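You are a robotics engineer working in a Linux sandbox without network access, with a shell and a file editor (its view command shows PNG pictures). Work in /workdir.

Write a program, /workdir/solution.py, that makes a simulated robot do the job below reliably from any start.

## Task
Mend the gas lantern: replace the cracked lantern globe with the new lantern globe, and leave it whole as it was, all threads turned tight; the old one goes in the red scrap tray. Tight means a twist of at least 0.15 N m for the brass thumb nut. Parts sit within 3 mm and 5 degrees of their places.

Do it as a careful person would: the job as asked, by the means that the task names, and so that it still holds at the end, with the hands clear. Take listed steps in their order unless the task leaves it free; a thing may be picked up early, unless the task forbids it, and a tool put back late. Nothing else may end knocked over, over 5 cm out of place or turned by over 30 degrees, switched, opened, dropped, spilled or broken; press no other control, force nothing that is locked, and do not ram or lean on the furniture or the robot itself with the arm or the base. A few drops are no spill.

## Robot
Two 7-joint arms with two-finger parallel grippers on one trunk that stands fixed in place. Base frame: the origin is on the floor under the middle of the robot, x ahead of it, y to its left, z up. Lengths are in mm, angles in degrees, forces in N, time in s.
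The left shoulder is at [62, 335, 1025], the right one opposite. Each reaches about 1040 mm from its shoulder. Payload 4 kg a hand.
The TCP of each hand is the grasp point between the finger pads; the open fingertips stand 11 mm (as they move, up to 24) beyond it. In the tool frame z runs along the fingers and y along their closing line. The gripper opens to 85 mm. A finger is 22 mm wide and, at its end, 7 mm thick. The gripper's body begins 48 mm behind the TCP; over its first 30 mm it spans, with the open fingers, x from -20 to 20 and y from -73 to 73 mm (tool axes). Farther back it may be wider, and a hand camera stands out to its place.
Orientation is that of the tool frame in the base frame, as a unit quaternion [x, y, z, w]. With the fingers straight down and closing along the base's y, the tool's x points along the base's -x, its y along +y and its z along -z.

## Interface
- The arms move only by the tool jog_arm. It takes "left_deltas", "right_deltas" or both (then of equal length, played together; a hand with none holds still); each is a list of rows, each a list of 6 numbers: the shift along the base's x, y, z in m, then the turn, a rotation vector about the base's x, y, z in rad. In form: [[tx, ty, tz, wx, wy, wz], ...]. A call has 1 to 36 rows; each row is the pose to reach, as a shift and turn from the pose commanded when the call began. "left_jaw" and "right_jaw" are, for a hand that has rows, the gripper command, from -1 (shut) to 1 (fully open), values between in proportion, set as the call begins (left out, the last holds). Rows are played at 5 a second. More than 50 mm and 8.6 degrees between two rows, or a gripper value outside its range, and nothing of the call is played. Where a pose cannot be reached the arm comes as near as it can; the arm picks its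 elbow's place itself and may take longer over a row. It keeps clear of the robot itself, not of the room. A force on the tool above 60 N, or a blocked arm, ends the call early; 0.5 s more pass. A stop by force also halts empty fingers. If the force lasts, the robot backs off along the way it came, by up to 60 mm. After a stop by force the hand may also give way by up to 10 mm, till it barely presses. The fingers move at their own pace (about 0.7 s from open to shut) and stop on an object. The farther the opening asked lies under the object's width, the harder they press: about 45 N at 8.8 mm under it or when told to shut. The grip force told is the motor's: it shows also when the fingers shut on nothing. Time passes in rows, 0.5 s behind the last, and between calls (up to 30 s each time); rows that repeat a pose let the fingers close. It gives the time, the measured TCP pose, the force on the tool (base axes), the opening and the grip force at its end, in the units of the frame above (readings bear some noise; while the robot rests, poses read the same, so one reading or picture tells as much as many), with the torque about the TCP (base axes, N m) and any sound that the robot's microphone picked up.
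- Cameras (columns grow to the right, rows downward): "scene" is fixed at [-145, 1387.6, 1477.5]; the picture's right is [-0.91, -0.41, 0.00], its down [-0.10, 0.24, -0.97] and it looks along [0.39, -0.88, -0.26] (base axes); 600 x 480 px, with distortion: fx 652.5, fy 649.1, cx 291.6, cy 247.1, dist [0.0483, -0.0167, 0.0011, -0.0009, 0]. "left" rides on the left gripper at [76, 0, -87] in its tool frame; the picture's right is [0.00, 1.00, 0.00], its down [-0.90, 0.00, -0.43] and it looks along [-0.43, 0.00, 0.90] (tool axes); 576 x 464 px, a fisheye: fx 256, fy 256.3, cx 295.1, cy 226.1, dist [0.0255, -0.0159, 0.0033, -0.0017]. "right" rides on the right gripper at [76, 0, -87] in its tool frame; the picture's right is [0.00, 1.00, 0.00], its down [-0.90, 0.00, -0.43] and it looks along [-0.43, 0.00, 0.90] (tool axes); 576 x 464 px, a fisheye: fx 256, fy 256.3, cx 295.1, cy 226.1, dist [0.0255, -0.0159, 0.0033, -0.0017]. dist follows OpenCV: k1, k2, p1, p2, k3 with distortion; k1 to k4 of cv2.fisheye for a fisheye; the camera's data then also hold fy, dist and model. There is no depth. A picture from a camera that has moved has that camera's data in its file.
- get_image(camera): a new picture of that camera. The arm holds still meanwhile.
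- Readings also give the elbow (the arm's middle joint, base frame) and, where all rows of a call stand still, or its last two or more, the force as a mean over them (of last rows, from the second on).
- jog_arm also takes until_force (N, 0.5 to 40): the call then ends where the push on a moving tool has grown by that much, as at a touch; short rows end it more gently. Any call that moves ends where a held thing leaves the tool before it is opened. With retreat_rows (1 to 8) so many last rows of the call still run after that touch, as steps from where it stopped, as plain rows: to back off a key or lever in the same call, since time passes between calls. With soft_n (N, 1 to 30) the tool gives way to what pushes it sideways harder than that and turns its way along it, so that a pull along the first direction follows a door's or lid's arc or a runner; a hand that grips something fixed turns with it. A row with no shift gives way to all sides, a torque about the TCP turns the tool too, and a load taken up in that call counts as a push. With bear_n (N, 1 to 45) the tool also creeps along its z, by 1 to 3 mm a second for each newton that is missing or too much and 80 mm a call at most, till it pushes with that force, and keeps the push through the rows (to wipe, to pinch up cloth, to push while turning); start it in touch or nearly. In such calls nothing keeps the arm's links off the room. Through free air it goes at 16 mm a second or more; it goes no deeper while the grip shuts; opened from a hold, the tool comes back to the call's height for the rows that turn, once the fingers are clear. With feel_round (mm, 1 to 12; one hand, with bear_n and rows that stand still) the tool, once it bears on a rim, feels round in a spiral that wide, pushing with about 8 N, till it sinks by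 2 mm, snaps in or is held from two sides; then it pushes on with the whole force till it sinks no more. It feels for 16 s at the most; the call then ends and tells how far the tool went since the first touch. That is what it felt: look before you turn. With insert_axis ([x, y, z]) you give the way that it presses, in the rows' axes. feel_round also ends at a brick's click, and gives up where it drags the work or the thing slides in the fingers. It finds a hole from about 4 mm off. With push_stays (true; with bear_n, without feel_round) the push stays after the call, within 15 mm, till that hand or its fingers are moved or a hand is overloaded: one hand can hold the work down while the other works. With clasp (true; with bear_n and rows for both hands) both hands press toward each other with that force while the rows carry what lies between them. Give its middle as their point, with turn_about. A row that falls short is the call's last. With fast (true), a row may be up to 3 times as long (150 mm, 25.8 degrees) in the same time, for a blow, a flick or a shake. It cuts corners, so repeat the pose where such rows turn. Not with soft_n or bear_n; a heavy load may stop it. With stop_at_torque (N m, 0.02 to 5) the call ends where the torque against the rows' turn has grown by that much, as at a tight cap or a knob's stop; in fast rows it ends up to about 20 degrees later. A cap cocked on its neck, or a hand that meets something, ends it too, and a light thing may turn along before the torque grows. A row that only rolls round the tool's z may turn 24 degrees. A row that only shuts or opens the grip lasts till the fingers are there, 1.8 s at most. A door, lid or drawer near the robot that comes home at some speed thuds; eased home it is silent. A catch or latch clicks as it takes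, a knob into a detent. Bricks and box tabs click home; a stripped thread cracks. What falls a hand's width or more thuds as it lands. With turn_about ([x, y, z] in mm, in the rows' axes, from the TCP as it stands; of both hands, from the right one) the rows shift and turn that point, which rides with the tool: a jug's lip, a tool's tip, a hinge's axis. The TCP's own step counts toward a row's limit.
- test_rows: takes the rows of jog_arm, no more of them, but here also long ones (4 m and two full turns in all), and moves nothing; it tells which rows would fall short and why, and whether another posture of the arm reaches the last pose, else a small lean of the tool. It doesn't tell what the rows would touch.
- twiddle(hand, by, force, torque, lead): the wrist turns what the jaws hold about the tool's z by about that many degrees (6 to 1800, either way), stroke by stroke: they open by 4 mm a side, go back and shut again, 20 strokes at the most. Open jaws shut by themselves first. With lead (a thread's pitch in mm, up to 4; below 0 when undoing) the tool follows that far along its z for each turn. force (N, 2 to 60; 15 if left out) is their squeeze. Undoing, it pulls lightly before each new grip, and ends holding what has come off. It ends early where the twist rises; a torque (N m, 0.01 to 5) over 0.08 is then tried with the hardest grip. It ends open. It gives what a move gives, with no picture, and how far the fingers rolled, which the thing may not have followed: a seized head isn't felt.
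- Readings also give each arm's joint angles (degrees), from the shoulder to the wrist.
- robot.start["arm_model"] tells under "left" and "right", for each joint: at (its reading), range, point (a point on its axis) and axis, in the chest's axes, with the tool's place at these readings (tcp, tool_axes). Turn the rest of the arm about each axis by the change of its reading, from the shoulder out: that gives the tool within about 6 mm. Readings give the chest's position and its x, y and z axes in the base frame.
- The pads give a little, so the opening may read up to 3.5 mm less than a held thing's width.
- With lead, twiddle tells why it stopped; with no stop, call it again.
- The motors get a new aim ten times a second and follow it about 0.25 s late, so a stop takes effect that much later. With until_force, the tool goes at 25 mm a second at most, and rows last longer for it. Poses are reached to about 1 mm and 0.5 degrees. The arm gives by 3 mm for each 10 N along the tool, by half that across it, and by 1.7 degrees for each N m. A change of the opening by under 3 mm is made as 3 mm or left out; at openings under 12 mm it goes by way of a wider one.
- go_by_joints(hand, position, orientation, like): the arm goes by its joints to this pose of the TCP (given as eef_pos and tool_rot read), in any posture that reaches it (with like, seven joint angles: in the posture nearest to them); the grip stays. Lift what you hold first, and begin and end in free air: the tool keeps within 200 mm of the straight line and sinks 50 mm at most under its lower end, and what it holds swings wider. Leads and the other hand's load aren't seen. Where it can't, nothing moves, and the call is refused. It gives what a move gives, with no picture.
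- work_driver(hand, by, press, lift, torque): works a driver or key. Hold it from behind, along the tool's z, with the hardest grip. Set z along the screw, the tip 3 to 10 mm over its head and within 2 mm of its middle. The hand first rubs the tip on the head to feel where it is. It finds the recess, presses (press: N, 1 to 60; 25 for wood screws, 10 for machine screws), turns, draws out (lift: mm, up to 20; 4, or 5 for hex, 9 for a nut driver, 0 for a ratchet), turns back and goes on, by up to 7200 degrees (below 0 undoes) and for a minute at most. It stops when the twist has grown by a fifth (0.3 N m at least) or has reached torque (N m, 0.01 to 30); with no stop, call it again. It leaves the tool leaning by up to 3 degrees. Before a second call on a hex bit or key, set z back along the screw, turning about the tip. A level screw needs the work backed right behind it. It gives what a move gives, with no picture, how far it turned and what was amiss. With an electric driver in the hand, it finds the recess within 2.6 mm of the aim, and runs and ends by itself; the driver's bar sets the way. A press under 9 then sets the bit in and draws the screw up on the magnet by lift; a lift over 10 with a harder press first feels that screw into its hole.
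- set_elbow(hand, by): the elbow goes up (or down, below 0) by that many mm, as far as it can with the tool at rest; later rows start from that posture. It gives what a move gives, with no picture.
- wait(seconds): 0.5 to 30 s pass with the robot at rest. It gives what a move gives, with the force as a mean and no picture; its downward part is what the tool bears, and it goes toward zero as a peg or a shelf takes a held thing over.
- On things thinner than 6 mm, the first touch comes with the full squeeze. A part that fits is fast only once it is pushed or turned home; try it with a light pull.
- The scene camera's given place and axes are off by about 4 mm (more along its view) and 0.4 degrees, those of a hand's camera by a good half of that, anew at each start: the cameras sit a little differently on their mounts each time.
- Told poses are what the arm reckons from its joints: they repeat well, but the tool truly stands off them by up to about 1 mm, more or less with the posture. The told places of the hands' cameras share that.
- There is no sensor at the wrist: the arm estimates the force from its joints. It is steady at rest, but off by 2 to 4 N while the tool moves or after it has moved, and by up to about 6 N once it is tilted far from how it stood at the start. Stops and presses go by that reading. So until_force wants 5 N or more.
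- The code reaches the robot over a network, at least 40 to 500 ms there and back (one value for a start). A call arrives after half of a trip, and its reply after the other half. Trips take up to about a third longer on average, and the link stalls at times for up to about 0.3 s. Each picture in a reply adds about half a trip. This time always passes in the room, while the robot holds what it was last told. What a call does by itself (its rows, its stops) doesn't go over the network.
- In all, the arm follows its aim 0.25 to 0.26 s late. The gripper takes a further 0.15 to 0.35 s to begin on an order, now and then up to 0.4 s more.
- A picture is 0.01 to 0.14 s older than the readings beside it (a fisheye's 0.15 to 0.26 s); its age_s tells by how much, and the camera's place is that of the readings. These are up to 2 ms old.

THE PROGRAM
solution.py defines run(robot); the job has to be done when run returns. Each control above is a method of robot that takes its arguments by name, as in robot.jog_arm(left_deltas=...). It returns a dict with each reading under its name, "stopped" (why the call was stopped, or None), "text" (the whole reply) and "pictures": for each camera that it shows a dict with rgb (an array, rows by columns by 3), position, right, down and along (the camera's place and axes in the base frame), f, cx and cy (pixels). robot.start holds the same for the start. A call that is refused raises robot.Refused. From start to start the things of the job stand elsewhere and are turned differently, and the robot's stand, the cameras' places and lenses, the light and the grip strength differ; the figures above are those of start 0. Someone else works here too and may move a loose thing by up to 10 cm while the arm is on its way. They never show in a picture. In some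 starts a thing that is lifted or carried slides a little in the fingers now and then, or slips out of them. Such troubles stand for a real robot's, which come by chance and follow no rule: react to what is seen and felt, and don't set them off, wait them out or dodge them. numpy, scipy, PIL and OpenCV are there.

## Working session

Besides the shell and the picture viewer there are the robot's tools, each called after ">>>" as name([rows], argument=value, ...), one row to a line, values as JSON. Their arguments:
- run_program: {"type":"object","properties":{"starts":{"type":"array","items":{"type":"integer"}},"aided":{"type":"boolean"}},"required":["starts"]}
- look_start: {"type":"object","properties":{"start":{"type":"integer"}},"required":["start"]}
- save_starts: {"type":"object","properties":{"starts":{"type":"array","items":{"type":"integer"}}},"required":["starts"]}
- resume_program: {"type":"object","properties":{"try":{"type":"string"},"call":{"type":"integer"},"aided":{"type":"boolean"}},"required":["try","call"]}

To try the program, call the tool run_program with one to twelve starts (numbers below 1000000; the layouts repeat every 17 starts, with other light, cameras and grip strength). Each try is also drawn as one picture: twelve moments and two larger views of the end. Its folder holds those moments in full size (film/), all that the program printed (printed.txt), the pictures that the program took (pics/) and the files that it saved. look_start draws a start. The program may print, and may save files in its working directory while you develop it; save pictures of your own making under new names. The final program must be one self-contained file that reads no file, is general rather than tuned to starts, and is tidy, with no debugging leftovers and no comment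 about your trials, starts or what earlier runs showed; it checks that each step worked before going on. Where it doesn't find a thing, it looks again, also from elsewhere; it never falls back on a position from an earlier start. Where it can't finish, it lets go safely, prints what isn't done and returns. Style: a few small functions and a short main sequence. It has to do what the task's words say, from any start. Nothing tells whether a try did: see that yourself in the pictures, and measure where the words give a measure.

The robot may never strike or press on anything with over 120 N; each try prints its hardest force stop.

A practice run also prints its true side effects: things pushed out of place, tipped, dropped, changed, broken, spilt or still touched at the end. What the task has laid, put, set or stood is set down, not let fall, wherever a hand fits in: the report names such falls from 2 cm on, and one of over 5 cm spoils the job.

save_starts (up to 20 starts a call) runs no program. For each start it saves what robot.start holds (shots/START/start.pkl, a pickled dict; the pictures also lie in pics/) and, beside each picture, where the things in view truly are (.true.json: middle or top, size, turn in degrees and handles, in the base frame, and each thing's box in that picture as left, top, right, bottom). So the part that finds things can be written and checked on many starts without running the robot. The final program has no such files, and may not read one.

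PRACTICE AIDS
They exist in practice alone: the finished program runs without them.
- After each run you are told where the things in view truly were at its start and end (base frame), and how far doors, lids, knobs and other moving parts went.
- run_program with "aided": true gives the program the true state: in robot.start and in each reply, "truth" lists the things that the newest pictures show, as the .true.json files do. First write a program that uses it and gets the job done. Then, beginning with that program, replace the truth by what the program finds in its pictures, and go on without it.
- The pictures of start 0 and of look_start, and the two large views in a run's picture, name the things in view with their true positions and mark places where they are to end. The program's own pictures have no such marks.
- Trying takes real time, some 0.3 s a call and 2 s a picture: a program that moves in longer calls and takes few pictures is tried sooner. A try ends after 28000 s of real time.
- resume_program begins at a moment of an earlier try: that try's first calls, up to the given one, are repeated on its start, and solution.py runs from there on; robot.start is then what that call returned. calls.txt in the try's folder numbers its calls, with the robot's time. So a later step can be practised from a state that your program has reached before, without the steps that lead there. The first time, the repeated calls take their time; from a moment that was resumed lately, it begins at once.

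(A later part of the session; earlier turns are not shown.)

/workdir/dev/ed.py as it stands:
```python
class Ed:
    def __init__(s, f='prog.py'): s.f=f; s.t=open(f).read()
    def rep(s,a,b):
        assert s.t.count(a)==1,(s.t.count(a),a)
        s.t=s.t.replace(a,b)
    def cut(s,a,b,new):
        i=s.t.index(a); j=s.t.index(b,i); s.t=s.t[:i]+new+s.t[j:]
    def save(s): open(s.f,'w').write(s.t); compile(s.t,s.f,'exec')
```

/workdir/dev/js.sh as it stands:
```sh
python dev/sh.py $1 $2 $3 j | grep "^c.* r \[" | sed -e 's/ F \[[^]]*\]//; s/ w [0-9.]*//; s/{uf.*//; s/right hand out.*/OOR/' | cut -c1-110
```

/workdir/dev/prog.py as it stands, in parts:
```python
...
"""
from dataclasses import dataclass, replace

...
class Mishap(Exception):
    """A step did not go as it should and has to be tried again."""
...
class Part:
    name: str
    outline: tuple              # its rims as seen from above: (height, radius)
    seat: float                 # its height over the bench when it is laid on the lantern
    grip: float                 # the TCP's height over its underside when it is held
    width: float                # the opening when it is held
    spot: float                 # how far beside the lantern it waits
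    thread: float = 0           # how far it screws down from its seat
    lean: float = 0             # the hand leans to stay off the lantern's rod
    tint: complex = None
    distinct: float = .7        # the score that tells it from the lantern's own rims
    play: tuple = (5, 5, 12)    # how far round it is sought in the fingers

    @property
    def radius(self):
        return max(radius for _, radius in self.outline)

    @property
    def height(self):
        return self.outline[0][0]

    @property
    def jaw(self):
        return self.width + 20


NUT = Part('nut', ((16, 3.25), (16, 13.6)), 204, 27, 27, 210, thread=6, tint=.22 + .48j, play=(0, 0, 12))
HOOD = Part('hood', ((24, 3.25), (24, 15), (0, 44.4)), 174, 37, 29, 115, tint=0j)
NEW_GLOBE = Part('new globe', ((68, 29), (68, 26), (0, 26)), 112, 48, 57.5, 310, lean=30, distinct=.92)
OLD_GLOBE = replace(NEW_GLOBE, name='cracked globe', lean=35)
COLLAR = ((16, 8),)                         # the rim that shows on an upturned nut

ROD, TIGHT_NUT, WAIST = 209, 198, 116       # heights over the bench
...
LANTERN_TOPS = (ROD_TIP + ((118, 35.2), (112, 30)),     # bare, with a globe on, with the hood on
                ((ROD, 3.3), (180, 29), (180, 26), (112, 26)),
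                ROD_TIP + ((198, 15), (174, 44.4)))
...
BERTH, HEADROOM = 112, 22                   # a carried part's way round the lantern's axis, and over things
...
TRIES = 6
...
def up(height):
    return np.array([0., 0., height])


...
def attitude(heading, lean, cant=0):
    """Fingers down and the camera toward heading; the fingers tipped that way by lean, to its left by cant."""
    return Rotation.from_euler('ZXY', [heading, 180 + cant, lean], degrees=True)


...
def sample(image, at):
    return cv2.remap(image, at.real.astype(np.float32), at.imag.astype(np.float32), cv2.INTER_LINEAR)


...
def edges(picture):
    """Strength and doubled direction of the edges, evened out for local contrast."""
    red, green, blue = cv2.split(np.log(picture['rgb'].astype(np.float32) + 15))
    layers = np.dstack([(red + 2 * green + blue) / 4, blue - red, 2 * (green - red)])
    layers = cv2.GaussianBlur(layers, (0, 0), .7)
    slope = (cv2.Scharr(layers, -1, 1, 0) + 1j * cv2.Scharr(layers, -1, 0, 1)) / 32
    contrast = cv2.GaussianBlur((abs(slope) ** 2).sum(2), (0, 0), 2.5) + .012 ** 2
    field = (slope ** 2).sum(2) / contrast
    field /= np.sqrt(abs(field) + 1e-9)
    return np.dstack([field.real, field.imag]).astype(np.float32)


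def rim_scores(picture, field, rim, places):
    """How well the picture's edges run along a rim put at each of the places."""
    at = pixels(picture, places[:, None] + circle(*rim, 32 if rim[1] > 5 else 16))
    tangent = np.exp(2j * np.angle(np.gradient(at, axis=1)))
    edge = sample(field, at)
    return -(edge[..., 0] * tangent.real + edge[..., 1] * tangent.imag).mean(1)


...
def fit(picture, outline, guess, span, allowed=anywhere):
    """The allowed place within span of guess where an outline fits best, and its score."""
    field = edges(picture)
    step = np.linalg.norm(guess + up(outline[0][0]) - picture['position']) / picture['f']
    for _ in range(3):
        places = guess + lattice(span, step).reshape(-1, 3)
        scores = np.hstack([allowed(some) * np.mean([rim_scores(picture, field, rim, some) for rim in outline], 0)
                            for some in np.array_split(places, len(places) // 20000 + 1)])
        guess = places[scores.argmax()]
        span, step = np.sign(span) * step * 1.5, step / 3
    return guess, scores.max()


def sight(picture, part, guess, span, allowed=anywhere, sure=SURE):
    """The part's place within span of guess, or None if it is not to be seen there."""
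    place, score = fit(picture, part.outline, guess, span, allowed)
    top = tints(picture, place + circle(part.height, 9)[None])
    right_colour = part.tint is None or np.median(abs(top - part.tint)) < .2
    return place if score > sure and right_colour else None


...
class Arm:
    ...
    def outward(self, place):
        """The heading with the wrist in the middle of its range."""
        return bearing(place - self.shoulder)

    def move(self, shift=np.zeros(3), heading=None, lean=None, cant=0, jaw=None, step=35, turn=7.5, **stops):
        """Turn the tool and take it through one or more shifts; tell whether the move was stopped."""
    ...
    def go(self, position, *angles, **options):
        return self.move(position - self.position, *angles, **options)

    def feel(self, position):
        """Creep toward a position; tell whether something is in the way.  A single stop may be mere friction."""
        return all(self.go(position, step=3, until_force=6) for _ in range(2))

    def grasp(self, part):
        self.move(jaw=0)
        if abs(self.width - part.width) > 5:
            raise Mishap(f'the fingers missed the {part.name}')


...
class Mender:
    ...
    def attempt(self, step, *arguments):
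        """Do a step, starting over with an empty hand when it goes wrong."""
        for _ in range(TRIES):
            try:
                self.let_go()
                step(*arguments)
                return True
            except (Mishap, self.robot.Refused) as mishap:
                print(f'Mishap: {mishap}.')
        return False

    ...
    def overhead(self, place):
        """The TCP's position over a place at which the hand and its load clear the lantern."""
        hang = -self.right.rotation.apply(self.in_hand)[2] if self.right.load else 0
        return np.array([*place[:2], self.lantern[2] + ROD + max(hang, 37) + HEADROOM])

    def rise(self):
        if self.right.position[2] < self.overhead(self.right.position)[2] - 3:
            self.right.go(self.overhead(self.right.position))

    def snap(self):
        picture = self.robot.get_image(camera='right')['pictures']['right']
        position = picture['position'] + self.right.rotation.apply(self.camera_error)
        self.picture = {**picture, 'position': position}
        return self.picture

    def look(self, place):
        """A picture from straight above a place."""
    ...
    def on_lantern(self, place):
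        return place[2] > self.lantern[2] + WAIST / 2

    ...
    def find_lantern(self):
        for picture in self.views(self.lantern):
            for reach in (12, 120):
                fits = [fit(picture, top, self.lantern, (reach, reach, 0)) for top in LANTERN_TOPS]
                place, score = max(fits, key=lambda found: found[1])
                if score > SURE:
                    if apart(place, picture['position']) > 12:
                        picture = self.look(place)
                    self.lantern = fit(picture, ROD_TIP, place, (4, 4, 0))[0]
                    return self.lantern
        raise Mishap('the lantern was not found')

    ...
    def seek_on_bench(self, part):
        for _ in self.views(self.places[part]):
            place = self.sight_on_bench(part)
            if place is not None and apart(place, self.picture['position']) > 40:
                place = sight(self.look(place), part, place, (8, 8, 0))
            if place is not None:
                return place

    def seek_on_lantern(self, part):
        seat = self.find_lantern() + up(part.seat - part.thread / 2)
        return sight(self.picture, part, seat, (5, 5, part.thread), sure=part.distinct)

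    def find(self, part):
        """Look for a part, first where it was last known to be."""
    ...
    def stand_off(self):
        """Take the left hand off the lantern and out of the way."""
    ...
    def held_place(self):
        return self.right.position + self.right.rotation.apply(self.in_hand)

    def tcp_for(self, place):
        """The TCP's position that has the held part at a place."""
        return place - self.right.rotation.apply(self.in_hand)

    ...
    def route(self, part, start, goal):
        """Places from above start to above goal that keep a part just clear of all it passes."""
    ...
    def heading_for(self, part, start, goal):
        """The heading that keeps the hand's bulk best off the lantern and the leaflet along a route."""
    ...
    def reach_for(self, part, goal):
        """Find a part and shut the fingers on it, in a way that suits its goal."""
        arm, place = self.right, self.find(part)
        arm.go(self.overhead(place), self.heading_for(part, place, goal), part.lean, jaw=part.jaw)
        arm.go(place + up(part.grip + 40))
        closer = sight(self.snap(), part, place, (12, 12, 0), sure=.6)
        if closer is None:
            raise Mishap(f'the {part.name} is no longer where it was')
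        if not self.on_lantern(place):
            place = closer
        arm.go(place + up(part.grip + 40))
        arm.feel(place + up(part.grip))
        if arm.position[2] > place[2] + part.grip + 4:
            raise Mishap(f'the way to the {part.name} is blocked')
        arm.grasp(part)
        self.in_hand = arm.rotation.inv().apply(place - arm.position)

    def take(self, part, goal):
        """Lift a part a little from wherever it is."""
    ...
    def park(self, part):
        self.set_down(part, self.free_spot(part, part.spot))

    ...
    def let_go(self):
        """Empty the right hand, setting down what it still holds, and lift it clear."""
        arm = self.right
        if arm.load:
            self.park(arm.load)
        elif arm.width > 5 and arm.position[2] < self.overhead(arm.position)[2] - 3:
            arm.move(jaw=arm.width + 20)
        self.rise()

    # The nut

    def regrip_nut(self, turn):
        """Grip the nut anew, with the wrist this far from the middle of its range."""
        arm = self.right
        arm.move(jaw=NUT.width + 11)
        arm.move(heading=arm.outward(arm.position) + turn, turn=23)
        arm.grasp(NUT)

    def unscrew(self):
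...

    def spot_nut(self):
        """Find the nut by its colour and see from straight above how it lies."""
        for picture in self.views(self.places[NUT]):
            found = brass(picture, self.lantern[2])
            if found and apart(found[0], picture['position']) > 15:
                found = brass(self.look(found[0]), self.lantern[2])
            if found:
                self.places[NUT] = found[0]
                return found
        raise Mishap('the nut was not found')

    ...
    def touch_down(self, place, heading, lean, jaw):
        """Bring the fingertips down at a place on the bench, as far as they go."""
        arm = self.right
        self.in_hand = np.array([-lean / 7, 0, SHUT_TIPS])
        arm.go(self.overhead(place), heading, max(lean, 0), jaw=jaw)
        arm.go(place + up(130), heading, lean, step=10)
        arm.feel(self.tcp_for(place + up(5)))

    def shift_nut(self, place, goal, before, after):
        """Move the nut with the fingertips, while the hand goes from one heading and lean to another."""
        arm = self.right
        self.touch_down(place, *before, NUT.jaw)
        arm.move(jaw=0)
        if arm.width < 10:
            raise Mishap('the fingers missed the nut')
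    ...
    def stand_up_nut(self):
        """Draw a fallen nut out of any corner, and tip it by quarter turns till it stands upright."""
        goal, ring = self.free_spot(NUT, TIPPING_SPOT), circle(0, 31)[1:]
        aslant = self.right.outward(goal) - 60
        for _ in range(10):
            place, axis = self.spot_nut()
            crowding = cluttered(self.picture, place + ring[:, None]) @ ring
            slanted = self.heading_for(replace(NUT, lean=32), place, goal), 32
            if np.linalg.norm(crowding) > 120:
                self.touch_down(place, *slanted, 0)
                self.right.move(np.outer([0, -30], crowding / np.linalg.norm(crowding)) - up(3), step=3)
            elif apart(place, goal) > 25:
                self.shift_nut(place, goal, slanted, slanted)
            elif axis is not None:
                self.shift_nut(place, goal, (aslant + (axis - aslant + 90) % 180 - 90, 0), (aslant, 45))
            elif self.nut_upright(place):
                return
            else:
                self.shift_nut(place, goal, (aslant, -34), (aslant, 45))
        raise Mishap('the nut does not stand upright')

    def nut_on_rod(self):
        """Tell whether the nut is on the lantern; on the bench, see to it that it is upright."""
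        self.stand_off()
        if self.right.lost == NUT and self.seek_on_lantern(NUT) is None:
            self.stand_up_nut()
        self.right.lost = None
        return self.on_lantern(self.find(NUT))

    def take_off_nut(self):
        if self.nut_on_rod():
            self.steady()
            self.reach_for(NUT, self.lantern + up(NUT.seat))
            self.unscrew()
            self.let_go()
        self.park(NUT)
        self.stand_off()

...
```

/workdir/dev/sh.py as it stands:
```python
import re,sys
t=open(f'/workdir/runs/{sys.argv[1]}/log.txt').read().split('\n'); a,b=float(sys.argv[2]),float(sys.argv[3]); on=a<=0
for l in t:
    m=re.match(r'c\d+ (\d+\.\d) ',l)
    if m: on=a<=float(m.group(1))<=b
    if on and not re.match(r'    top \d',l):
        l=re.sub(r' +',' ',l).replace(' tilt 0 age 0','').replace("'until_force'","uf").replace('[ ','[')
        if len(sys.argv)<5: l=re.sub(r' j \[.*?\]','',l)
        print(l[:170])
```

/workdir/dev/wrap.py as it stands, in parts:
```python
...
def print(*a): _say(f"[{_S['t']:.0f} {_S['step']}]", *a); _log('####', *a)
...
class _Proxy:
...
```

View /tmp/a.png

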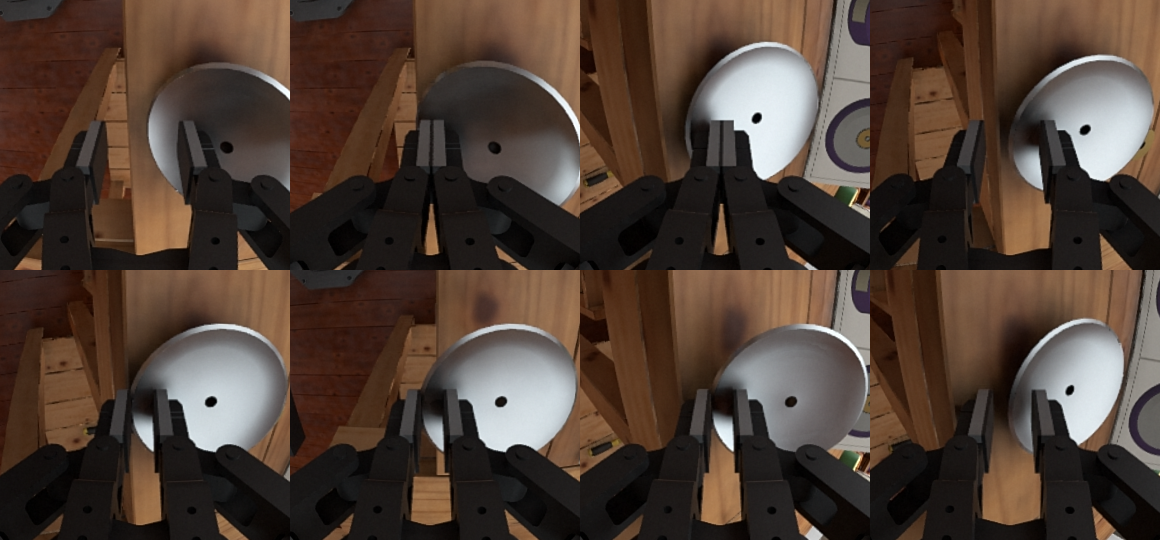

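```bash
cd /workdir; cp dev/prog_033.py dev/prog.py; cat > dev/exp9.py <<'E'

BOWL = ((24, 44.4), (11, 3.25))
def run(robot):
    p = _Proxy(robot); m = Mender.__new__(Mender); _S['m'] = m
    m.robot = p; m.left, m.right = Arm(p, 'left'), Arm(p, 'right'); m.camera_error = np.array([-0.8,1.5,1.3]); m.in_hand = np.zeros(3); m.blocked = []
    m.lantern = np.array([555.,0,859.5]); m.tray = np.array([534.,160,864]); m.places = {NUT: np.array([555.,-212,859.5])}
    arm = m.right
    def hood(tag):
        m.snap(); t = _T.get('lantern hood'); print(tag, 'pic', _S['n'], 'w', arm.width, 'tcp', arm.position, t and (t['centre'], t['tilt'], 'age', round(_S['t'] - t['at'])))
    place = np.array([503., -183, 859.5])
    for short in (20, 24, 17):
        m.look(place); place, score = fit(m.picture, BOWL, place, (150, 150, 0))
        knob = fit(m.picture, ((24, 15),), place, (3, 3, 0))[1]; print('bowl', place, round(score, 2), 'knob', round(knob, 2))
        if knob > .6: break
        heading = arm.outward(place) - 60
        tips = place + up(23) - attitude(heading, 0).apply([short, 0, 0])
        back = attitude(heading, 60).apply([0, 0, -1])
        arm.go(m.overhead(tips + 60 * back), heading, 30, jaw=85)
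        arm.go(tips + 60 * back, heading, 60)
        arm.feel(tips + 11 * back); hood('at rim')
        try:
            arm.move(jaw=0); hood('shut')
            arm.move(up(70), step=10); hood('up')
            goal = m.lantern + [0, -295, 0]
            arm.go(goal + up(110), heading, 0); hood('plumb')
            arm.move(heading=heading + 180, turn=15); arm.move(lean=-60); hood('over')
            arm.feel(goal + up(45)); hood('down')
        except Mishap as e: print(e)
        arm.move(jaw=85); arm.move(arm.rotation.apply([0, 0, -30]), step=5); m.rise(); arm.move(lean=0)
E
(cat dev/prog.py dev/wrap.py dev/exp9.py) > solution.py
```

```text
(no output)
```

>>> resume_program(try="runs/033_start32", call=229, aided=true)

```text
start 32: the program ran to its end; ended at 513 s after 23 calls; force stops 0; side effects: none; picture: runs/036_start32/film.png
truly, at the start (base frame, mm): new lantern globe middle [543.0, -119.0, 894.0], turned -150.0 degrees; lantern hood middle [555.0, 0.0, 1046.0], turned -90.0 degrees; brass thumb nut middle [555.0, 0.0, 1066.0], turned -90.0 degrees; cracked lantern globe middle [555.0, 0.0, 1006.0], turned -90.0 degrees; red scrap tray top [534.0, 160.0, 864.0], turned -93.0 degrees; purple gas lantern middle [555.0, 0.0, 964.0], turned -90.0 degrees; red scrap tray middle [534.0, 160.0, 872.0], turned -93.0 degrees
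truly, at the end (base frame, mm): new lantern globe middle [555.0, 2.0, 1006.0], turned -147.0 degrees; lantern hood middle [583.0, -325.0, 872.0], turned -116.0 degrees; brass thumb nut middle [555.0, -212.0, 868.0], turned 153.0 degrees; cracked lantern globe middle [528.0, 155.0, 898.0], turned -90.0 degrees; red scrap tray top [534.0, 160.0, 864.0], turned -93.0 degrees; purple gas lantern middle [555.0, 0.0, 965.0], turned -90.0 degrees; lantern leaflet middle [739.0, -133.0, 993.0], turned -92.0 degrees; pressure lamp middle [517.0, -601.0, 1051.0], turned 0.0 degrees; pressure lamp air pump middle [605.0, -595.0, 1024.0], slid to -0.0 (shut 0.0, open 35.0); pressure lamp spark button middle [436.0, -616.0, 944.0], slid to -0.0 (shut 0.0, open 4.0); red scrap tray middle [534.0, 160.0, 872.0], turned -93.0 degrees
truly, parts that move: roti press handle turns from 0 (shut) to 80 (open) degrees: -0 at the start, -0 to -0 on the way, -0 at the end; pressure lamp air pump slides from 0 (shut) to 35 (open) mm: -0 at the start, -0 to -0 on the way, -0 at the end; pressure lamp spark button slides from 0 (shut) to 4 (open) mm: -0 at the start, -0 to -0 on the way, -0 at the end
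[469 ] bowl [ 503.  -181.9  859.5] 1.28 knob 0.13
[479 ] at rim pic 2 w 85.1 tcp [ 480.5 -162.8  887.5] None
[481 ] shut pic 3 w 75.5 tcp [ 480.1 -162.3  888.3] ([504.0, -183.0, 872.0], 179, 'age', 0)
[484 ] up pic 4 w 75.5 tcp [ 480.4 -162.3  958.5] ([505.0, -184.0, 942.0], 179, 'age', 0)
[487 ] plumb pic 5 w 75.5 tcp [ 555.  -294.4  969.5] ([557.0, -296.0, 934.0], 120, 'age', 0)
[493 ] over pic 6 w 75.5 tcp [ 554.7 -294.7  969.1] ([578.0, -315.0, 950.0], 60, 'age', 0)
[499 ] down pic 7 w 64.0 tcp [ 555.2 -296.5  904.4] ([583.0, -324.0, 872.0], 0, 'age', 0)
[513 ] bowl [ 587.1 -328.3  859.5] 0.82 knob 1.34
```

```bash
cd /workdir; sh dev/js.sh 036_start32 460 520
```

```text
c1 469.3 r [431.1 -208. 1127.5] h19 l-0 j [46 11 36 81 -7 90 9] 
c3 472.6 r [448.1 -134.7 1127.9] h-41 l30 j [83 15 47 86 20 78 -82] 
c4 474.7 r [449.3 -134.6 912.4] h-41 l60 j [94 48 47 114 39 45 -128] 
c5 478.9 r [480.5 -162.8 887.5] h-41 l60 j [90 52 49 116 42 36 -130] 
c7 481.1 r [480.1 -162.3 888.3] h-41 l60 j [90 52 49 116 42 36 -130] 
c9 483.9 r [480.4 -162.3 958.5] h-41 l60 j [92 42 51 114 42 44 -123] 
c11 486.7 r [555. -294.4 969.5] h-41 l0 j [8 29 7 83 -4 69 -42] 
c13 490.7 r [554.8 -294.9 969.6] h139 l0 j [-20 35 -42 81 24 73 116] 
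c14 493.3 r [554.7 -294.7 969.1] h139 l-60 j [29 29 -9 121 86 62 35] 
c16 498.8 r [555.2 -296.5 904.4] h139 l-60 j [30 38 -8 123 93 62 22] 
c18 501.1 r [555.7 -295.7 904.1] h139 l-60 j [30 38 -8 123 93 62 22] 
c19 503.3 r [535.7 -278.1 919.2] h139 l-60 j [33 36 -9 124 89 64 24] 
c20 506.0 r [536.3 -278.2 1127.2] h139 l-60 j [29 12 -12 108 69 70 66] 
c21 508.6 r [535.2 -277.7 1126.8] h139 l-0 j [-1 23 -12 63 4 94 130] 
c22 512.7 r [431.7 -207.6 1127.7] h19 l0 j [20 10 3 80 -1 90 2] 
```

```bash
cd /workdir; python - <<'E'
import sys; sys.path.insert(0,'dev')
from ed import Ed
e=Ed('dev/prog.py')
e.rep("from dataclasses import dataclass, replace","from dataclasses import dataclass, field, replace")
e.rep("    outline: tuple              # its rims as seen from above: (height, radius)\n","    outline: tuple = field(compare=False)       # its rims as seen from above: (height, radius)\n")
e.rep('''COLLAR = ((16, 8),)                         # the rim that shows on an upturned nut
''','''UPTURNED_HOOD = replace(HOOD, outline=((24, 44.4), (11, 3.25)))
KNOB, COLLAR = ((24, 15),), ((16, 8),)      # rims that show on an upright hood and on an upturned nut
''')
# the edge map must not shadow dataclasses.field
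s=e.t
s=s.replace("    field = (slope ** 2).sum(2) / contrast\n    field /= np.sqrt(abs(field) + 1e-9)\n    return np.dstack([field.real, field.imag]).astype(np.float32)","    grain = (slope ** 2).sum(2) / contrast\n    grain /= np.sqrt(abs(grain) + 1e-9)\n    return np.dstack([grain.real, grain.imag]).astype(np.float32)")
s=s.replace("def rim_scores(picture, field, rim, places)","def rim_scores(picture, grain, rim, places)").replace("edge = sample(field, at)","edge = sample(grain, at)").replace("    field = edges(picture)","    grain = edges(picture)").replace("rim_scores(picture, field, rim, some)","rim_scores(picture, grain, rim, some)")
e.t=s
e.rep('''        for _ in range(TRIES):
            try:
                self.let_go()
                step(*arguments)
''','''        self.right.lost = None
        for _ in range(TRIES):
            try:
                self.let_go()
                self.recover()
                step(*arguments)
''')
a=e.t.index("    def spot_nut("); b=e.t.index("    def nut_on_rod(")
fallen=e.t[a:b]; e.t=e.t[:a]+e.t[b:]
e.cut("    def nut_on_rod(","    def take_off_nut(",'''    def nut_on_rod(self):
        self.stand_off()
        return self.on_lantern(self.find(NUT))

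''')
fallen=fallen.replace('''        arm.feel(self.tcp_for(place + up(5)))

''','''        arm.feel(self.tcp_for(place + up(5)))

    def drag(self, place, shift, heading, lean):
        """Draw a thing over the bench under the shut fingertips."""
        self.touch_down(place, heading, lean, 0)
        self.right.move(np.outer([0, 1], shift) - up(3), step=3)

''').replace('''                self.touch_down(place, *slanted, 0)
                self.right.move(np.outer([0, -30], crowding / np.linalg.norm(crowding)) - up(3), step=3)
''','''                self.drag(place, -30 * crowding / np.linalg.norm(crowding), *slanted)
''')
fallen+='''    def roll_hood(self, place):
        """Grip the upturned hood across the edge of its rim, turn it over and lay it where it was."""
        arm, aslant = self.right, self.right.outward(place) - 60
        ahead, along = attitude(aslant, 0).apply([1, 0, 0]), attitude(aslant, 60).apply([0, 0, 1])
        grip = place + up(HOOD.height - 1) - 20 * ahead - 11 * along
        arm.go(self.overhead(grip - 50 * along), aslant, 30, jaw=85)
        arm.go(grip - 50 * along, aslant, 60)
        arm.feel(grip)
        arm.move(jaw=0)
        if arm.width < 60:
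            raise Mishap('the fingers missed the hood')
        arm.move(up(120), step=10)
        arm.go(place - 40 * ahead + up(150), aslant, 0)
        arm.move(heading=aslant + 180, turn=15)
        arm.move(lean=-60)
        arm.feel(arm.position - up(100))
        arm.move(jaw=85)
        arm.move(-30 * along, step=5)

    def stand_up_hood(self):
        """Turn the hood over if it lies on its back, first drawing it away from the lantern if need be."""
        goal = self.lantern + [-40, -190, 0]
        for _ in range(4):
            place = self.seek_on_bench(UPTURNED_HOOD)
            if place is None or fit(self.picture, KNOB, place, (6, 6, 0))[1] > .6:
                return
            self.places[HOOD] = place
            if 0 < self.lantern[1] - place[1] < 170:
                self.drag(place, goal - place, self.heading_for(HOOD, place, goal), 0)
            else:
                self.roll_hood(place)
        raise Mishap('the hood does not stand upright')

    def recover(self):
        """After a slip, stand the part up again if it has tumbled onto the bench."""
        stand_up = {NUT: self.stand_up_nut, HOOD: self.stand_up_hood}.get(self.right.lost)
        if stand_up:
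            self.stand_off()
            if self.seek_on_lantern(self.right.lost) is None:
                stand_up()
        self.right.lost = None

'''
e.rep("    # The nut\n","    # Fallen parts\n\n"+fallen+"    # The nut\n")
e.save()
E
cat > dev/exp10.py <<'E'

def run(robot):
    p = _Proxy(robot); m = Mender.__new__(Mender); _S['m'] = m
    m.robot = p; m.left, m.right = Arm(p, 'left'), Arm(p, 'right'); m.camera_error = np.array([-0.8,1.5,1.3]); m.in_hand = np.zeros(3); m.blocked = []
    m.lantern = np.array([555.,0,859.5]); m.tray = np.array([534.,160,864])
    m.places = {NUT: np.array([555.,-212,859.5]), HOOD: np.array([555.,-122,859.5]), NEW_GLOBE: m.lantern + up(112), OLD_GLOBE: np.array([528.,155,864])}
    arm = m.right
    def tell(tag):
        t = _T.get('lantern hood'); print(tag, t and ((np.array(t['centre']) - m.lantern).round(), t['tilt'], 'age', round(_S['t'] - t['at'])))
    _roll, _drag = Mender.roll_hood, Mender.drag
    def roll(s, place): tell(f'roll {(place - s.lantern)[:2].round()}'); _roll(s, place)
    def drag(s, place, *a): tell(f'drag {(place - s.lantern)[:2].round()}'); _drag(s, place, *a)
    Mender.roll_hood, Mender.drag = roll, drag
    todo = list(DROPS); first = [True]
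    def step():
        if first[0]:
            first[0] = False; arm.lost = HOOD; raise Mishap('fallen')
        m.park(HOOD); tell('parked')
    if not m.attempt(step): return
    for d in DROPS:
        try:
            m.let_go(); m.take(HOOD, m.lantern + up(HOOD.seat))
            top = m.lantern + up(ROD + HEADROOM); away = (m.held_place() - top) * [1, 1, 0]; away /= np.linalg.norm(away)
            arm.go(m.tcp_for(m.route(HOOD, m.held_place(), m.lantern + up(HOOD.seat))))
            arm.go(m.tcp_for(top + away * (d - 8)))
            arm.move(away * 16, jaw=60, step=4)
        except Mishap as e: print(e)
        arm.load = None; m.places[HOOD] = m.lantern + up(HOOD.seat); m.look(m.lantern + [0, -60, 0]); tell(f'DROP {d}'); first[0] = True
        if not m.attempt(step): return
E
(cat dev/prog.py dev/wrap.py; echo 'TRIES=4; DROPS=[65,50,35,22,12]'; cat dev/exp10.py) > solution.py
```

```text
(no output)
```

>>> resume_program(try="runs/033_start32", call=229, aided=true)

```text
start 32: the program ran to its end; ended at 696 s after 113 calls; force stops 0; side effects: none; picture: runs/037_start32/film.png
truly, at the start (base frame, mm): new lantern globe middle [543.0, -119.0, 894.0], turned -150.0 degrees; lantern hood middle [555.0, 0.0, 1046.0], turned -90.0 degrees; brass thumb nut middle [555.0, 0.0, 1066.0], turned -90.0 degrees; cracked lantern globe middle [555.0, 0.0, 1006.0], turned -90.0 degrees; red scrap tray top [534.0, 160.0, 864.0], turned -93.0 degrees; purple gas lantern middle [555.0, 0.0, 964.0], turned -90.0 degrees; red scrap tray middle [534.0, 160.0, 872.0], turned -93.0 degrees
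truly, at the end (base frame, mm): 
truly, parts that move: roti press handle turns from 0 (shut) to 80 (open) degrees: -0 at the start, -0 to -0 on the way, -0 at the end; pressure lamp air pump slides from 0 (shut) to 35 (open) mm: -0 at the start, -0 to -0 on the way, -0 at the end; pressure lamp spark button slides from 0 (shut) to 4 (open) mm: -0 at the start, -0 to -0 on the way, -0 at the end; pressure lamp fuel valve turns from 0 (shut) to 120 (open) degrees: 0 at the start, 0 to 0 on the way, 0 at the end
[467 step ] Mishap: fallen.
[474 step ] roll [ -51. -182.] None
[517 step ] roll [ -48. -182.] (array([ -48., -184.,   12.]), 0, 'age', 0)
[529 step ] Mishap: the fingers missed the hood.
[568 step ] parked (array([  33., -121.,   12.]), 0, 'age', 0)
[595 step ] DROP 65 (array([ 15., -55., 244.]), 0, 'age', 6)
[595 step ] Mishap: fallen.
[602 step ] drag [ 28. -92.] (array([ 15., -55., 244.]), 0, 'age', 12)
[635 step ] roll [ -41. -189.] (array([ -41., -191.,   12.]), 180, 'age', 0)
[647 step ] Mishap: the fingers missed the hood.
[656 step ] roll [ -10. -213.] (array([ -12., -214.,   12.]), 180, 'age', 0)
[668 step ] Mishap: the right arm was stopped.
[681 step ] roll [  17. -241.] (array([  12., -239.,   12.]), 180, 'age', 12)
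[696 step ] Mishap: the right arm was stopped.
```

```bash
cd /workdir; python dev/sh.py 037_start32 470 530 | grep -v "top [012]" | cut -c1-150 | head -40; echo ....; python dev/sh.py 037_start32 630 670 | grep -v "top [012]" | cut -c1-150
```

```text
c3 470.0 r [492.2 -42.2 1127.4] h34 l0 w 85.1 F [0.4 0.6 0.4] 
 pic 1 call 4
 top tip [554.7 0.8 859.5] 1.12 
 sight hood (5, 5, 0) None 0.51 
c5 472.2 r [484.8 -152.9 1127.6] h24 l0 w 85.1 F [0.1 0.4 0. ] 
 pic 2 call 6
 sight hood (130, 150, 0) [502.3 -183.1 859.5] 1.16 
c7 474.2 r [430.4 -207.7 1126.9] h19 l-0 w 85.1 F [0.6 0.5 0.7] 
 pic 3 call 8
 sight hood (8, 8, 0) [503.2 -181.7 859.5] 1.28 
#### roll [-51. -182.] None
c9 477.4 r [448.5 -133.5 1128.7] h-41 l30 w 85.1 F [-2.4 -1.5 1.1] 
c10 479.5 r [448.3 -134.8 912.1] h-41 l60 w 85.1 F [-3.6 -2.9 0.3] 
c11 483.7 r [481. -162.6 888.6] h-41 l60 w 85.1 F [-4.7 -2.2 -0.2] {uf: 6} 
c12 485.5 r [480.4 -162.1 889.5] h-41 l60 w 75.1 F [-4.3 -1.7 1.8] 
c13 488.8 r [480.4 -162. 1008.8] h-41 l60 w 75.1 F [-3.9 -2.8 0.5] 
c14 491.4 r [473.7 -155. 1009.1] h-40 l-0 w 75.1 F [0.2 -0.2 -1. ] 
c15 494.7 r [472.7 -155. 1009.3] h139 l-0 w 74.7 F [0.5 0.5 -0.1] 
c16 497.1 r [473.2 -154.9 1009.4] h139 l-60 w 74.7 F [-3.1 -1.1 -0.4] 
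c17 504.6 r [473. -155.5 908.8] h139 l-60 w 63.6 F [-4.1 -2.9 1.6] {uf: 6} STOP stopped in row 34 (right hand): the held thing left the tool; the comm
c18 505.6 r [472.9 -155.5 908.9] h139 l-60 w 0.0 F [-4.1 -2.8 1.5] {uf: 6} 
c19 507.5 r [472.9 -154.4 909.5] h139 l-60 w 85.1 F [-4.7 -3.3 0.4] 
c20 509.7 r [453.2 -137.9 924.8] h139 l-60 w 85.1 F [-3.2 -3.1 0.6] 
c21 512.4 r [453.9 -137.6 1126.3] h139 l-60 w 85.1 F [-4. -2.8 0.7] 
c22 516.9 r [431.4 -206.5 1127.6] h19 l-0 w 85.1 F [0.7 0.4 0.7] 
 pic 4 call 23
 sight hood (130, 150, 0) [506.9 -181.2 859.5] 0.85 err [-0.1 1.8 -0.5]
#### roll [-48. -182.] (array([-48., -184., 12.]), 0, 'age', 0)
c24 520.2 r [451.9 -133.6 1128.3] h-41 l30 w 85.1 F [-1.9 -1.6 1.8] 
c25 522.5 r [451.8 -133. 912.2] h-41 l60 w 85.1 F [-3.9 -2.9 1.2] 
c26 526.8 r [484.2 -162.3 887.8] h-41 l60 w 85.1 F [-3.9 -1.6 1.2] {uf: 6} 
c27 528.9 r [483.9 -162.2 887.7] h-41 l60 w 0.0 F [-3.1 -2.2 0.4] 
#### Mishap: the fingers missed the hood.
....
c82 632.6 r [514.1 -123.5 1127.7] h25 l-0 w 84.7 F [0.1 -0.2 0.2] 
 pic 18 call 83
 sight hood (130, 150, 0) [512.6 -190.9 859.5] 1.13 err [-1.4 -0.9 -0.5] tilt 180 age 0
c84 634.8 r [439.7 -213.9 1127.7] h18 l0 w 84.7 F [0.5 1.1 -0.7] 
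 pic 19 call 85
 sight hood (8, 8, 0) [514. -188.4 859.5] 1.28 err [0. 1.6 -0.5] tilt 180 age 0
#### roll [-41. -189.] (array([-41., -191., 12.]), 180, 'age', 0)
c86 637.8 r [459.9 -138.9 1128.5] h-42 l30 w 84.7 F [-1.3 -0.9 0.4] 
c87 640.0 r [459.7 -140.4 911.8] h-42 l60 w 84.7 F [-4.6 -1.8 1.3] 
c88 644.3 r [492.3 -168.9 887.6] h-42 l60 w 84.7 F [-4.2 -1.7 0.9] {uf: 6} 
c89 646.6 r [492.3 -168.6 888.1] h-42 l60 w 0.0 F [-3.7 -3.4 0. ] 
#### Mishap: the fingers missed the hood.
c90 648.8 r [492. -168.4 1127.3] h-42 l60 w 0.0 F [-3.4 -2.7 -0.8] 
c91 649.7 l [330.1 379.9 1200.4] h125 l-20 w 85.1 F [-1.9 -0.5 -1. ] 
c92 650.7 l [330.1 379.9 1200.4] h125 l-20 w 85.1 F [-1.8 -0.4 -1. ] 
c93 654.0 r [491.2 -42.5 1127.5] h34 l0 w 84.7 F [0.5 -0.9 -0.7] 
 pic 20 call 94
 top tip [554.7 0.8 859.5] 1.08 ('err', array([-0.3, -0.2]), 0)
 sight hood (5, 5, 0) None 0.45 true [543. -213. 860.] tilt 180 age 0
c95 656.5 r [442.9 -212. 1127.3] h18 l0 w 84.7 F [0.4 0.9 -0.3] 
 pic 21 call 96
 sight hood (130, 150, 0) [544.5 -212.3 859.5] 1.17 err [1.5 0.7 -0.5] tilt 180 age 0
#### roll [-10. -213.] (array([-12., -214., 12.]), 180, 'age', 0)
c97 660.0 r [493.8 -159.9 1127.9] h-46 l30 w 84.7 F [-2.1 -2.2 -0.6] 
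c98 662.9 r [493.3 -160. 913.6] h-46 l60 w 84.7 F [-3.8 -2.3 1.2] 
c99 667.1 r [524. -192.2 887.6] h-46 l60 w 84.7 F [-4.1 -2. 0.9] {uf: 6} 
c100 668.5 r [524. -191.8 888.1] h-46 l60 w 32.9 F [-3.9 -3. 0.8] STOP stopped in row 1 (right hand): the held thing left the tool; the commanded pose
#### Mishap: the right arm was stopped.
```

```bash
cd /workdir; python - <<'E'
import sys; sys.path.insert(0,'dev')
from ed import Ed
e=Ed('dev/prog.py')
e.rep('''KNOB, COLLAR = ((24, 15),), ((16, 8),)      # rims that show on an upright hood and on an upturned nut
''','''COLLAR = ((16, 8),)                         # the rim that shows on an upturned nut
''')
e.rep('''            if place is None or fit(self.picture, KNOB, place, (6, 6, 0))[1] > .6:
                return
''','''            if place is None or best_of(self.picture, (HOOD.outline, UPTURNED_HOOD.outline), place, 8)[0] == HOOD.outline:
                return
''')
e.rep("- 20 * ahead - 11 * along","- 13 * ahead - 11 * along")
e.rep('''def sight(picture, part''','''def best_of(picture, outlines, guess, reach):
    """Which of some outlines fits best on the level of guess, with its place and score."""
    fits = [(outline, *fit(picture, outline, guess, (reach, reach, 0))) for outline in outlines]
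    return max(fits, key=lambda found: found[2])


def sight(picture, part''')
e.rep('''                fits = [fit(picture, top, self.lantern, (reach, reach, 0)) for top in LANTERN_TOPS]
                place, score = max(fits, key=lambda found: found[1])
''','''                _, place, score = best_of(picture, LANTERN_TOPS, self.lantern, reach)
''')
e.save()
E
(cat dev/prog.py dev/wrap.py; echo 'TRIES=4; DROPS=[65,50,35,22,12]'; cat dev/exp10.py) > solution.py
```

```text
(no output)
```

>>> resume_program(try="runs/033_start32", call=229, aided=true)

```text
start 32: the program ran to its end; ended at 762 s after 172 calls; force stops 0; side effects: gl hood is still touched; gl hood was dropped, not set down; picture: runs/038_start32/film.png
truly, at the start (base frame, mm): new lantern globe middle [543.0, -119.0, 894.0], turned -150.0 degrees; lantern hood middle [555.0, 0.0, 1046.0], turned -90.0 degrees; brass thumb nut middle [555.0, 0.0, 1066.0], turned -90.0 degrees; cracked lantern globe middle [555.0, 0.0, 1006.0], turned -90.0 degrees; red scrap tray top [534.0, 160.0, 864.0], turned -93.0 degrees; purple gas lantern middle [555.0, 0.0, 964.0], turned -90.0 degrees; red scrap tray middle [534.0, 160.0, 872.0], turned -93.0 degrees
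truly, at the end (base frame, mm): new lantern globe middle [555.0, 2.0, 1006.0], turned -147.0 degrees; lantern hood middle [580.0, -204.0, 882.0], turned -112.0 degrees; cracked lantern globe middle [528.0, 155.0, 898.0], turned -90.0 degrees; red scrap tray top [534.0, 160.0, 864.0], turned -93.0 degrees; lantern leaflet middle [739.0, -134.0, 993.0], turned -92.0 degrees; purple gas lantern middle [555.0, 0.0, 965.0], turned -90.0 degrees; roti press handle middle [890.0, -90.0, 1017.0], turned to -0.0 degrees (shut 0.0, open 80.0); red scrap tray middle [534.0, 160.0, 872.0], turned -93.0 degrees; green lime middle [819.0, 111.0, 880.0], turned 108.0 degrees; pressure lamp middle [517.0, -601.0, 1051.0], turned 0.0 degrees; pressure lamp air pump middle [605.0, -595.0, 1024.0], slid to -0.0 (shut 0.0, open 35.0); green lime middle [799.0, 166.0, 880.0], turned 108.0 degrees; pressure lamp spark button middle [436.0, -616.0, 944.0], slid to -0.0 (shut 0.0, open 4.0)
truly, parts that move: roti press handle turns from 0 (shut) to 80 (open) degrees: -0 at the start, -0 to -0 on the way, -0 at the end; pressure lamp spark button slides from 0 (shut) to 4 (open) mm: -0 at the start, -0 to -0 on the way, -0 at the end; pressure lamp air pump slides from 0 (shut) to 35 (open) mm: -0 at the start, -0 to -0 on the way, -0 at the end; pressure lamp fuel valve turns from 0 (shut) to 120 (open) degrees: 0 at the start, 0 to 0 on the way, 0 at the end
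[467 step ] Mishap: fallen.
[474 step ] roll [ -52. -183.] None
[487 step ] Mishap: the right arm was stopped.
[499 step ] roll [ -40. -194.] (array([ -51., -184.,   12.]), 179, 'age', 13)
[572 step ] parked (array([  26., -125.,   12.]), 0, 'age', 0)
[599 step ] DROP 65 (array([  26., -112.,   12.]), 0, 'age', 0)
[599 step ] Mishap: fallen.
[643 step ] parked (array([ -52., -163.,   12.]), 0, 'age', 0)
[671 step ] DROP 50 (array([  24., -205.,   22.]), 12, 'age', 0)
[671 step ] Mishap: fallen.
[716 step ] Mishap: the way to the hood is blocked.
[739 step ] Mishap: the way to the hood is blocked.
[762 step ] Mishap: the way to the hood is blocked.
```

```bash
cd /workdir; python dev/sh.py 038_start32 474 530 | grep "^c\|###" | cut -c1-170 | head -24
```

```text
c7 474.2 r [430.2 -206.8 1127.2] h19 l0 w 85.1 F [0.4 0.9 0.9] 
#### roll [-52. -183.] None
c9 477.3 r [453.4 -138.4 1128.4] h-41 l30 w 85.1 F [-2.4 -1.5 0.6] 
c10 479.6 r [453.3 -139.6 912.5] h-41 l60 w 85.1 F [-3.3 -2.5 0.9] 
c11 483.7 r [486.1 -167.4 888.1] h-41 l60 w 85.1 F [-4.5 -2.4 0.2] {uf: 6} 
c12 485.6 r [485.6 -166.9 889. ] h-41 l60 w 78.4 F [-4.9 -2.1 2.9] 
c13 487.0 r [486. -167.1 911.4] h-41 l60 w 27.4 F [-4.8 -3. 0.8] STOP stopped in row 3 (right hand): the held thing left the tool; the commanded pose is now the measured 
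#### Mishap: the right arm was stopped.
c14 488.7 r [486.1 -167. 911.2] h-41 l60 w 48.1 F [-4.7 -2.9 0.5] 
c15 491.0 r [486.1 -167.3 1127.8] h-41 l59 w 48.1 F [-3.8 -1.8 -0.1] 
c16 492.0 l [330.1 379.9 1200.4] h125 l-20 w 85.1 F [-1.3 0.2 -0.8] 
c17 492.9 l [330.1 379.9 1200.4] h125 l-20 w 85.1 F [-1.5 0.2 -0.7] 
c18 496.4 r [491.7 -42.2 1127.9] h35 l0 w 85.1 F [0.4 0.8 0.6] 
c20 498.9 r [431.7 -206.7 1126.3] h19 l-0 w 85.1 F [1.2 1.7 -0.3] 
#### roll [-40. -194.] (array([-51., -184., 12.]), 179, 'age', 13)
c22 502.5 r [466.1 -148.2 1128.9] h-43 l30 w 85.1 F [-2.5 -2.1 0.3] 
c23 504.6 r [467.4 -149.8 911.5] h-43 l60 w 85.1 F [-4.6 -2.7 1.5] 
c24 508.8 r [497.8 -177.5 888.3] h-43 l60 w 85.1 F [-3.9 -2.2 0.7] {uf: 6} 
c25 510.8 r [498. -176.8 890.2] h-43 l60 w 74.7 F [-5.7 -1. 5. ] 
c26 514.2 r [497.6 -177.4 1008.7] h-43 l60 w 74.7 F [-4. -2.2 -1.4] 
c27 516.7 r [486.9 -166.1 1009.7] h-42 l-0 w 74.7 F [1.1 0.2 0.4] 
c28 520.1 r [486.5 -166.2 1009.5] h137 l-0 w 74.7 F [0.1 0.7 0.8] 
c29 522.5 r [486.2 -166.2 1009. ] h137 l-60 w 74.7 F [-3.7 -2.5 -0.6] 
```

```bash
cd /workdir; python - <<'E'
import sys; sys.path.insert(0,'dev')
from ed import Ed
e=Ed('dev/prog.py')
e.rep('''        if arm.position[2] > place[2] + part.grip + 4:
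            raise Mishap(f'the way to the {part.name} is blocked')
        arm.grasp(part)
        self.in_hand = arm.rotation.inv().apply(place - arm.position)
''','''        raised = arm.position[2] - part.grip - place[2]     # it may lie on something
        if raised > 14:
            raise Mishap(f'the way to the {part.name} is blocked')
        arm.grasp(part)
        self.in_hand = arm.rotation.inv().apply(place + up(raised) - arm.position)
''')
e.save()
E
(cat dev/prog.py dev/wrap.py; echo 'TRIES=5; DROPS=[50,35,22,12,42]'; cat dev/exp10.py) > solution.py
```

```text
(no output)
```

>>> resume_program(try="runs/033_start32", call=229, aided=true)

```text
start 32: the program ran to its end; ended at 913 s after 260 calls; force stops 0; side effects: gl hood on the floor; gl hood was dropped, not set down; picture: runs/039_start32/film.png
truly, at the start (base frame, mm): new lantern globe middle [543.0, -119.0, 894.0], turned -150.0 degrees; lantern hood middle [555.0, 0.0, 1046.0], turned -90.0 degrees; brass thumb nut middle [555.0, 0.0, 1066.0], turned -90.0 degrees; cracked lantern globe middle [555.0, 0.0, 1006.0], turned -90.0 degrees; red scrap tray top [534.0, 160.0, 864.0], turned -93.0 degrees; purple gas lantern middle [555.0, 0.0, 964.0], turned -90.0 degrees; red scrap tray middle [534.0, 160.0, 872.0], turned -93.0 degrees
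truly, at the end (base frame, mm): new lantern globe middle [555.0, 2.0, 1006.0], turned -147.0 degrees; lantern hood middle [113.0, -243.0, 37.0], turned -86.0 degrees; brass thumb nut middle [578.0, -200.0, 868.0], turned 158.0 degrees; cracked lantern globe middle [528.0, 155.0, 898.0], turned -90.0 degrees; red scrap tray top [534.0, 160.0, 864.0], turned -93.0 degrees; pressure lamp middle [517.0, -601.0, 1051.0], turned 0.0 degrees; pressure lamp air pump middle [605.0, -595.0, 1024.0], slid to -0.0 (shut 0.0, open 35.0); pressure lamp spark button middle [436.0, -616.0, 944.0], slid to -0.0 (shut 0.0, open 4.0); lantern leaflet middle [744.0, -133.0, 993.0], turned -91.0 degrees; pressure lamp fuel valve middle [500.0, -656.0, 970.0], turned to 0.0 degrees (shut 0.0, open 120.0); purple gas lantern middle [555.0, 0.0, 965.0], turned -90.0 degrees; red scrap tray middle [534.0, 160.0, 872.0], turned -93.0 degrees
truly, parts that move: roti press handle turns from 0 (shut) to 80 (open) degrees: -0 at the start, -0 to -0 on the way, -0 at the end; pressure lamp spark button slides from 0 (shut) to 4 (open) mm: -0 at the start, -0 to -0 on the way, -0 at the end; pressure lamp air pump slides from 0 (shut) to 35 (open) mm: -0 at the start, -0 to -0 on the way, -0 at the end; pressure lamp fuel valve turns from 0 (shut) to 120 (open) degrees: 0 at the start, 0 to 0 on the way, 0 at the end; coconut press plate slides from 0 (shut) to 122 (open) mm: 0 at the start, 0 to 0 on the way, 0 at the end
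[467 step ] Mishap: fallen.
[474 step ] roll [ -51. -183.] None
[486 step ] Mishap: the right arm was stopped.
[499 step ] roll [ -40. -191.] (array([ -50., -184.,   12.]), 179, 'age', 14)
[572 step ] parked (array([  30., -123.,   12.]), 0, 'age', 0)
[601 step ] DROP 50 (array([  36., -218.,   14.]), 174, 'age', 0)
[601 step ] Mishap: fallen.
[616 step ] roll [  37. -216.] (array([  36., -217.,   14.]), 174, 'age', 0)
[629 step ] Mishap: the right arm was stopped.
[641 step ] roll [  39. -256.] (array([  39., -257.,   12.]), 180, 'age', 0)
[709 step ] TCP [  -4.2 -121.8   76.1]
[709 step ] Mishap: the hood slipped out.
[756 step ] parked (array([ -47., -111.,   12.]), 0, 'age', 0)
[788 step ] DROP 35 (array([-444., -239., -820.]), 46, 'age', 0)
[788 step ] Mishap: fallen.
[838 step ] Mishap: the hood was not found.
[863 step ] Mishap: the hood was not found.
[888 step ] Mishap: the hood was not found.
[912 step ] Mishap: the hood was not found.
```

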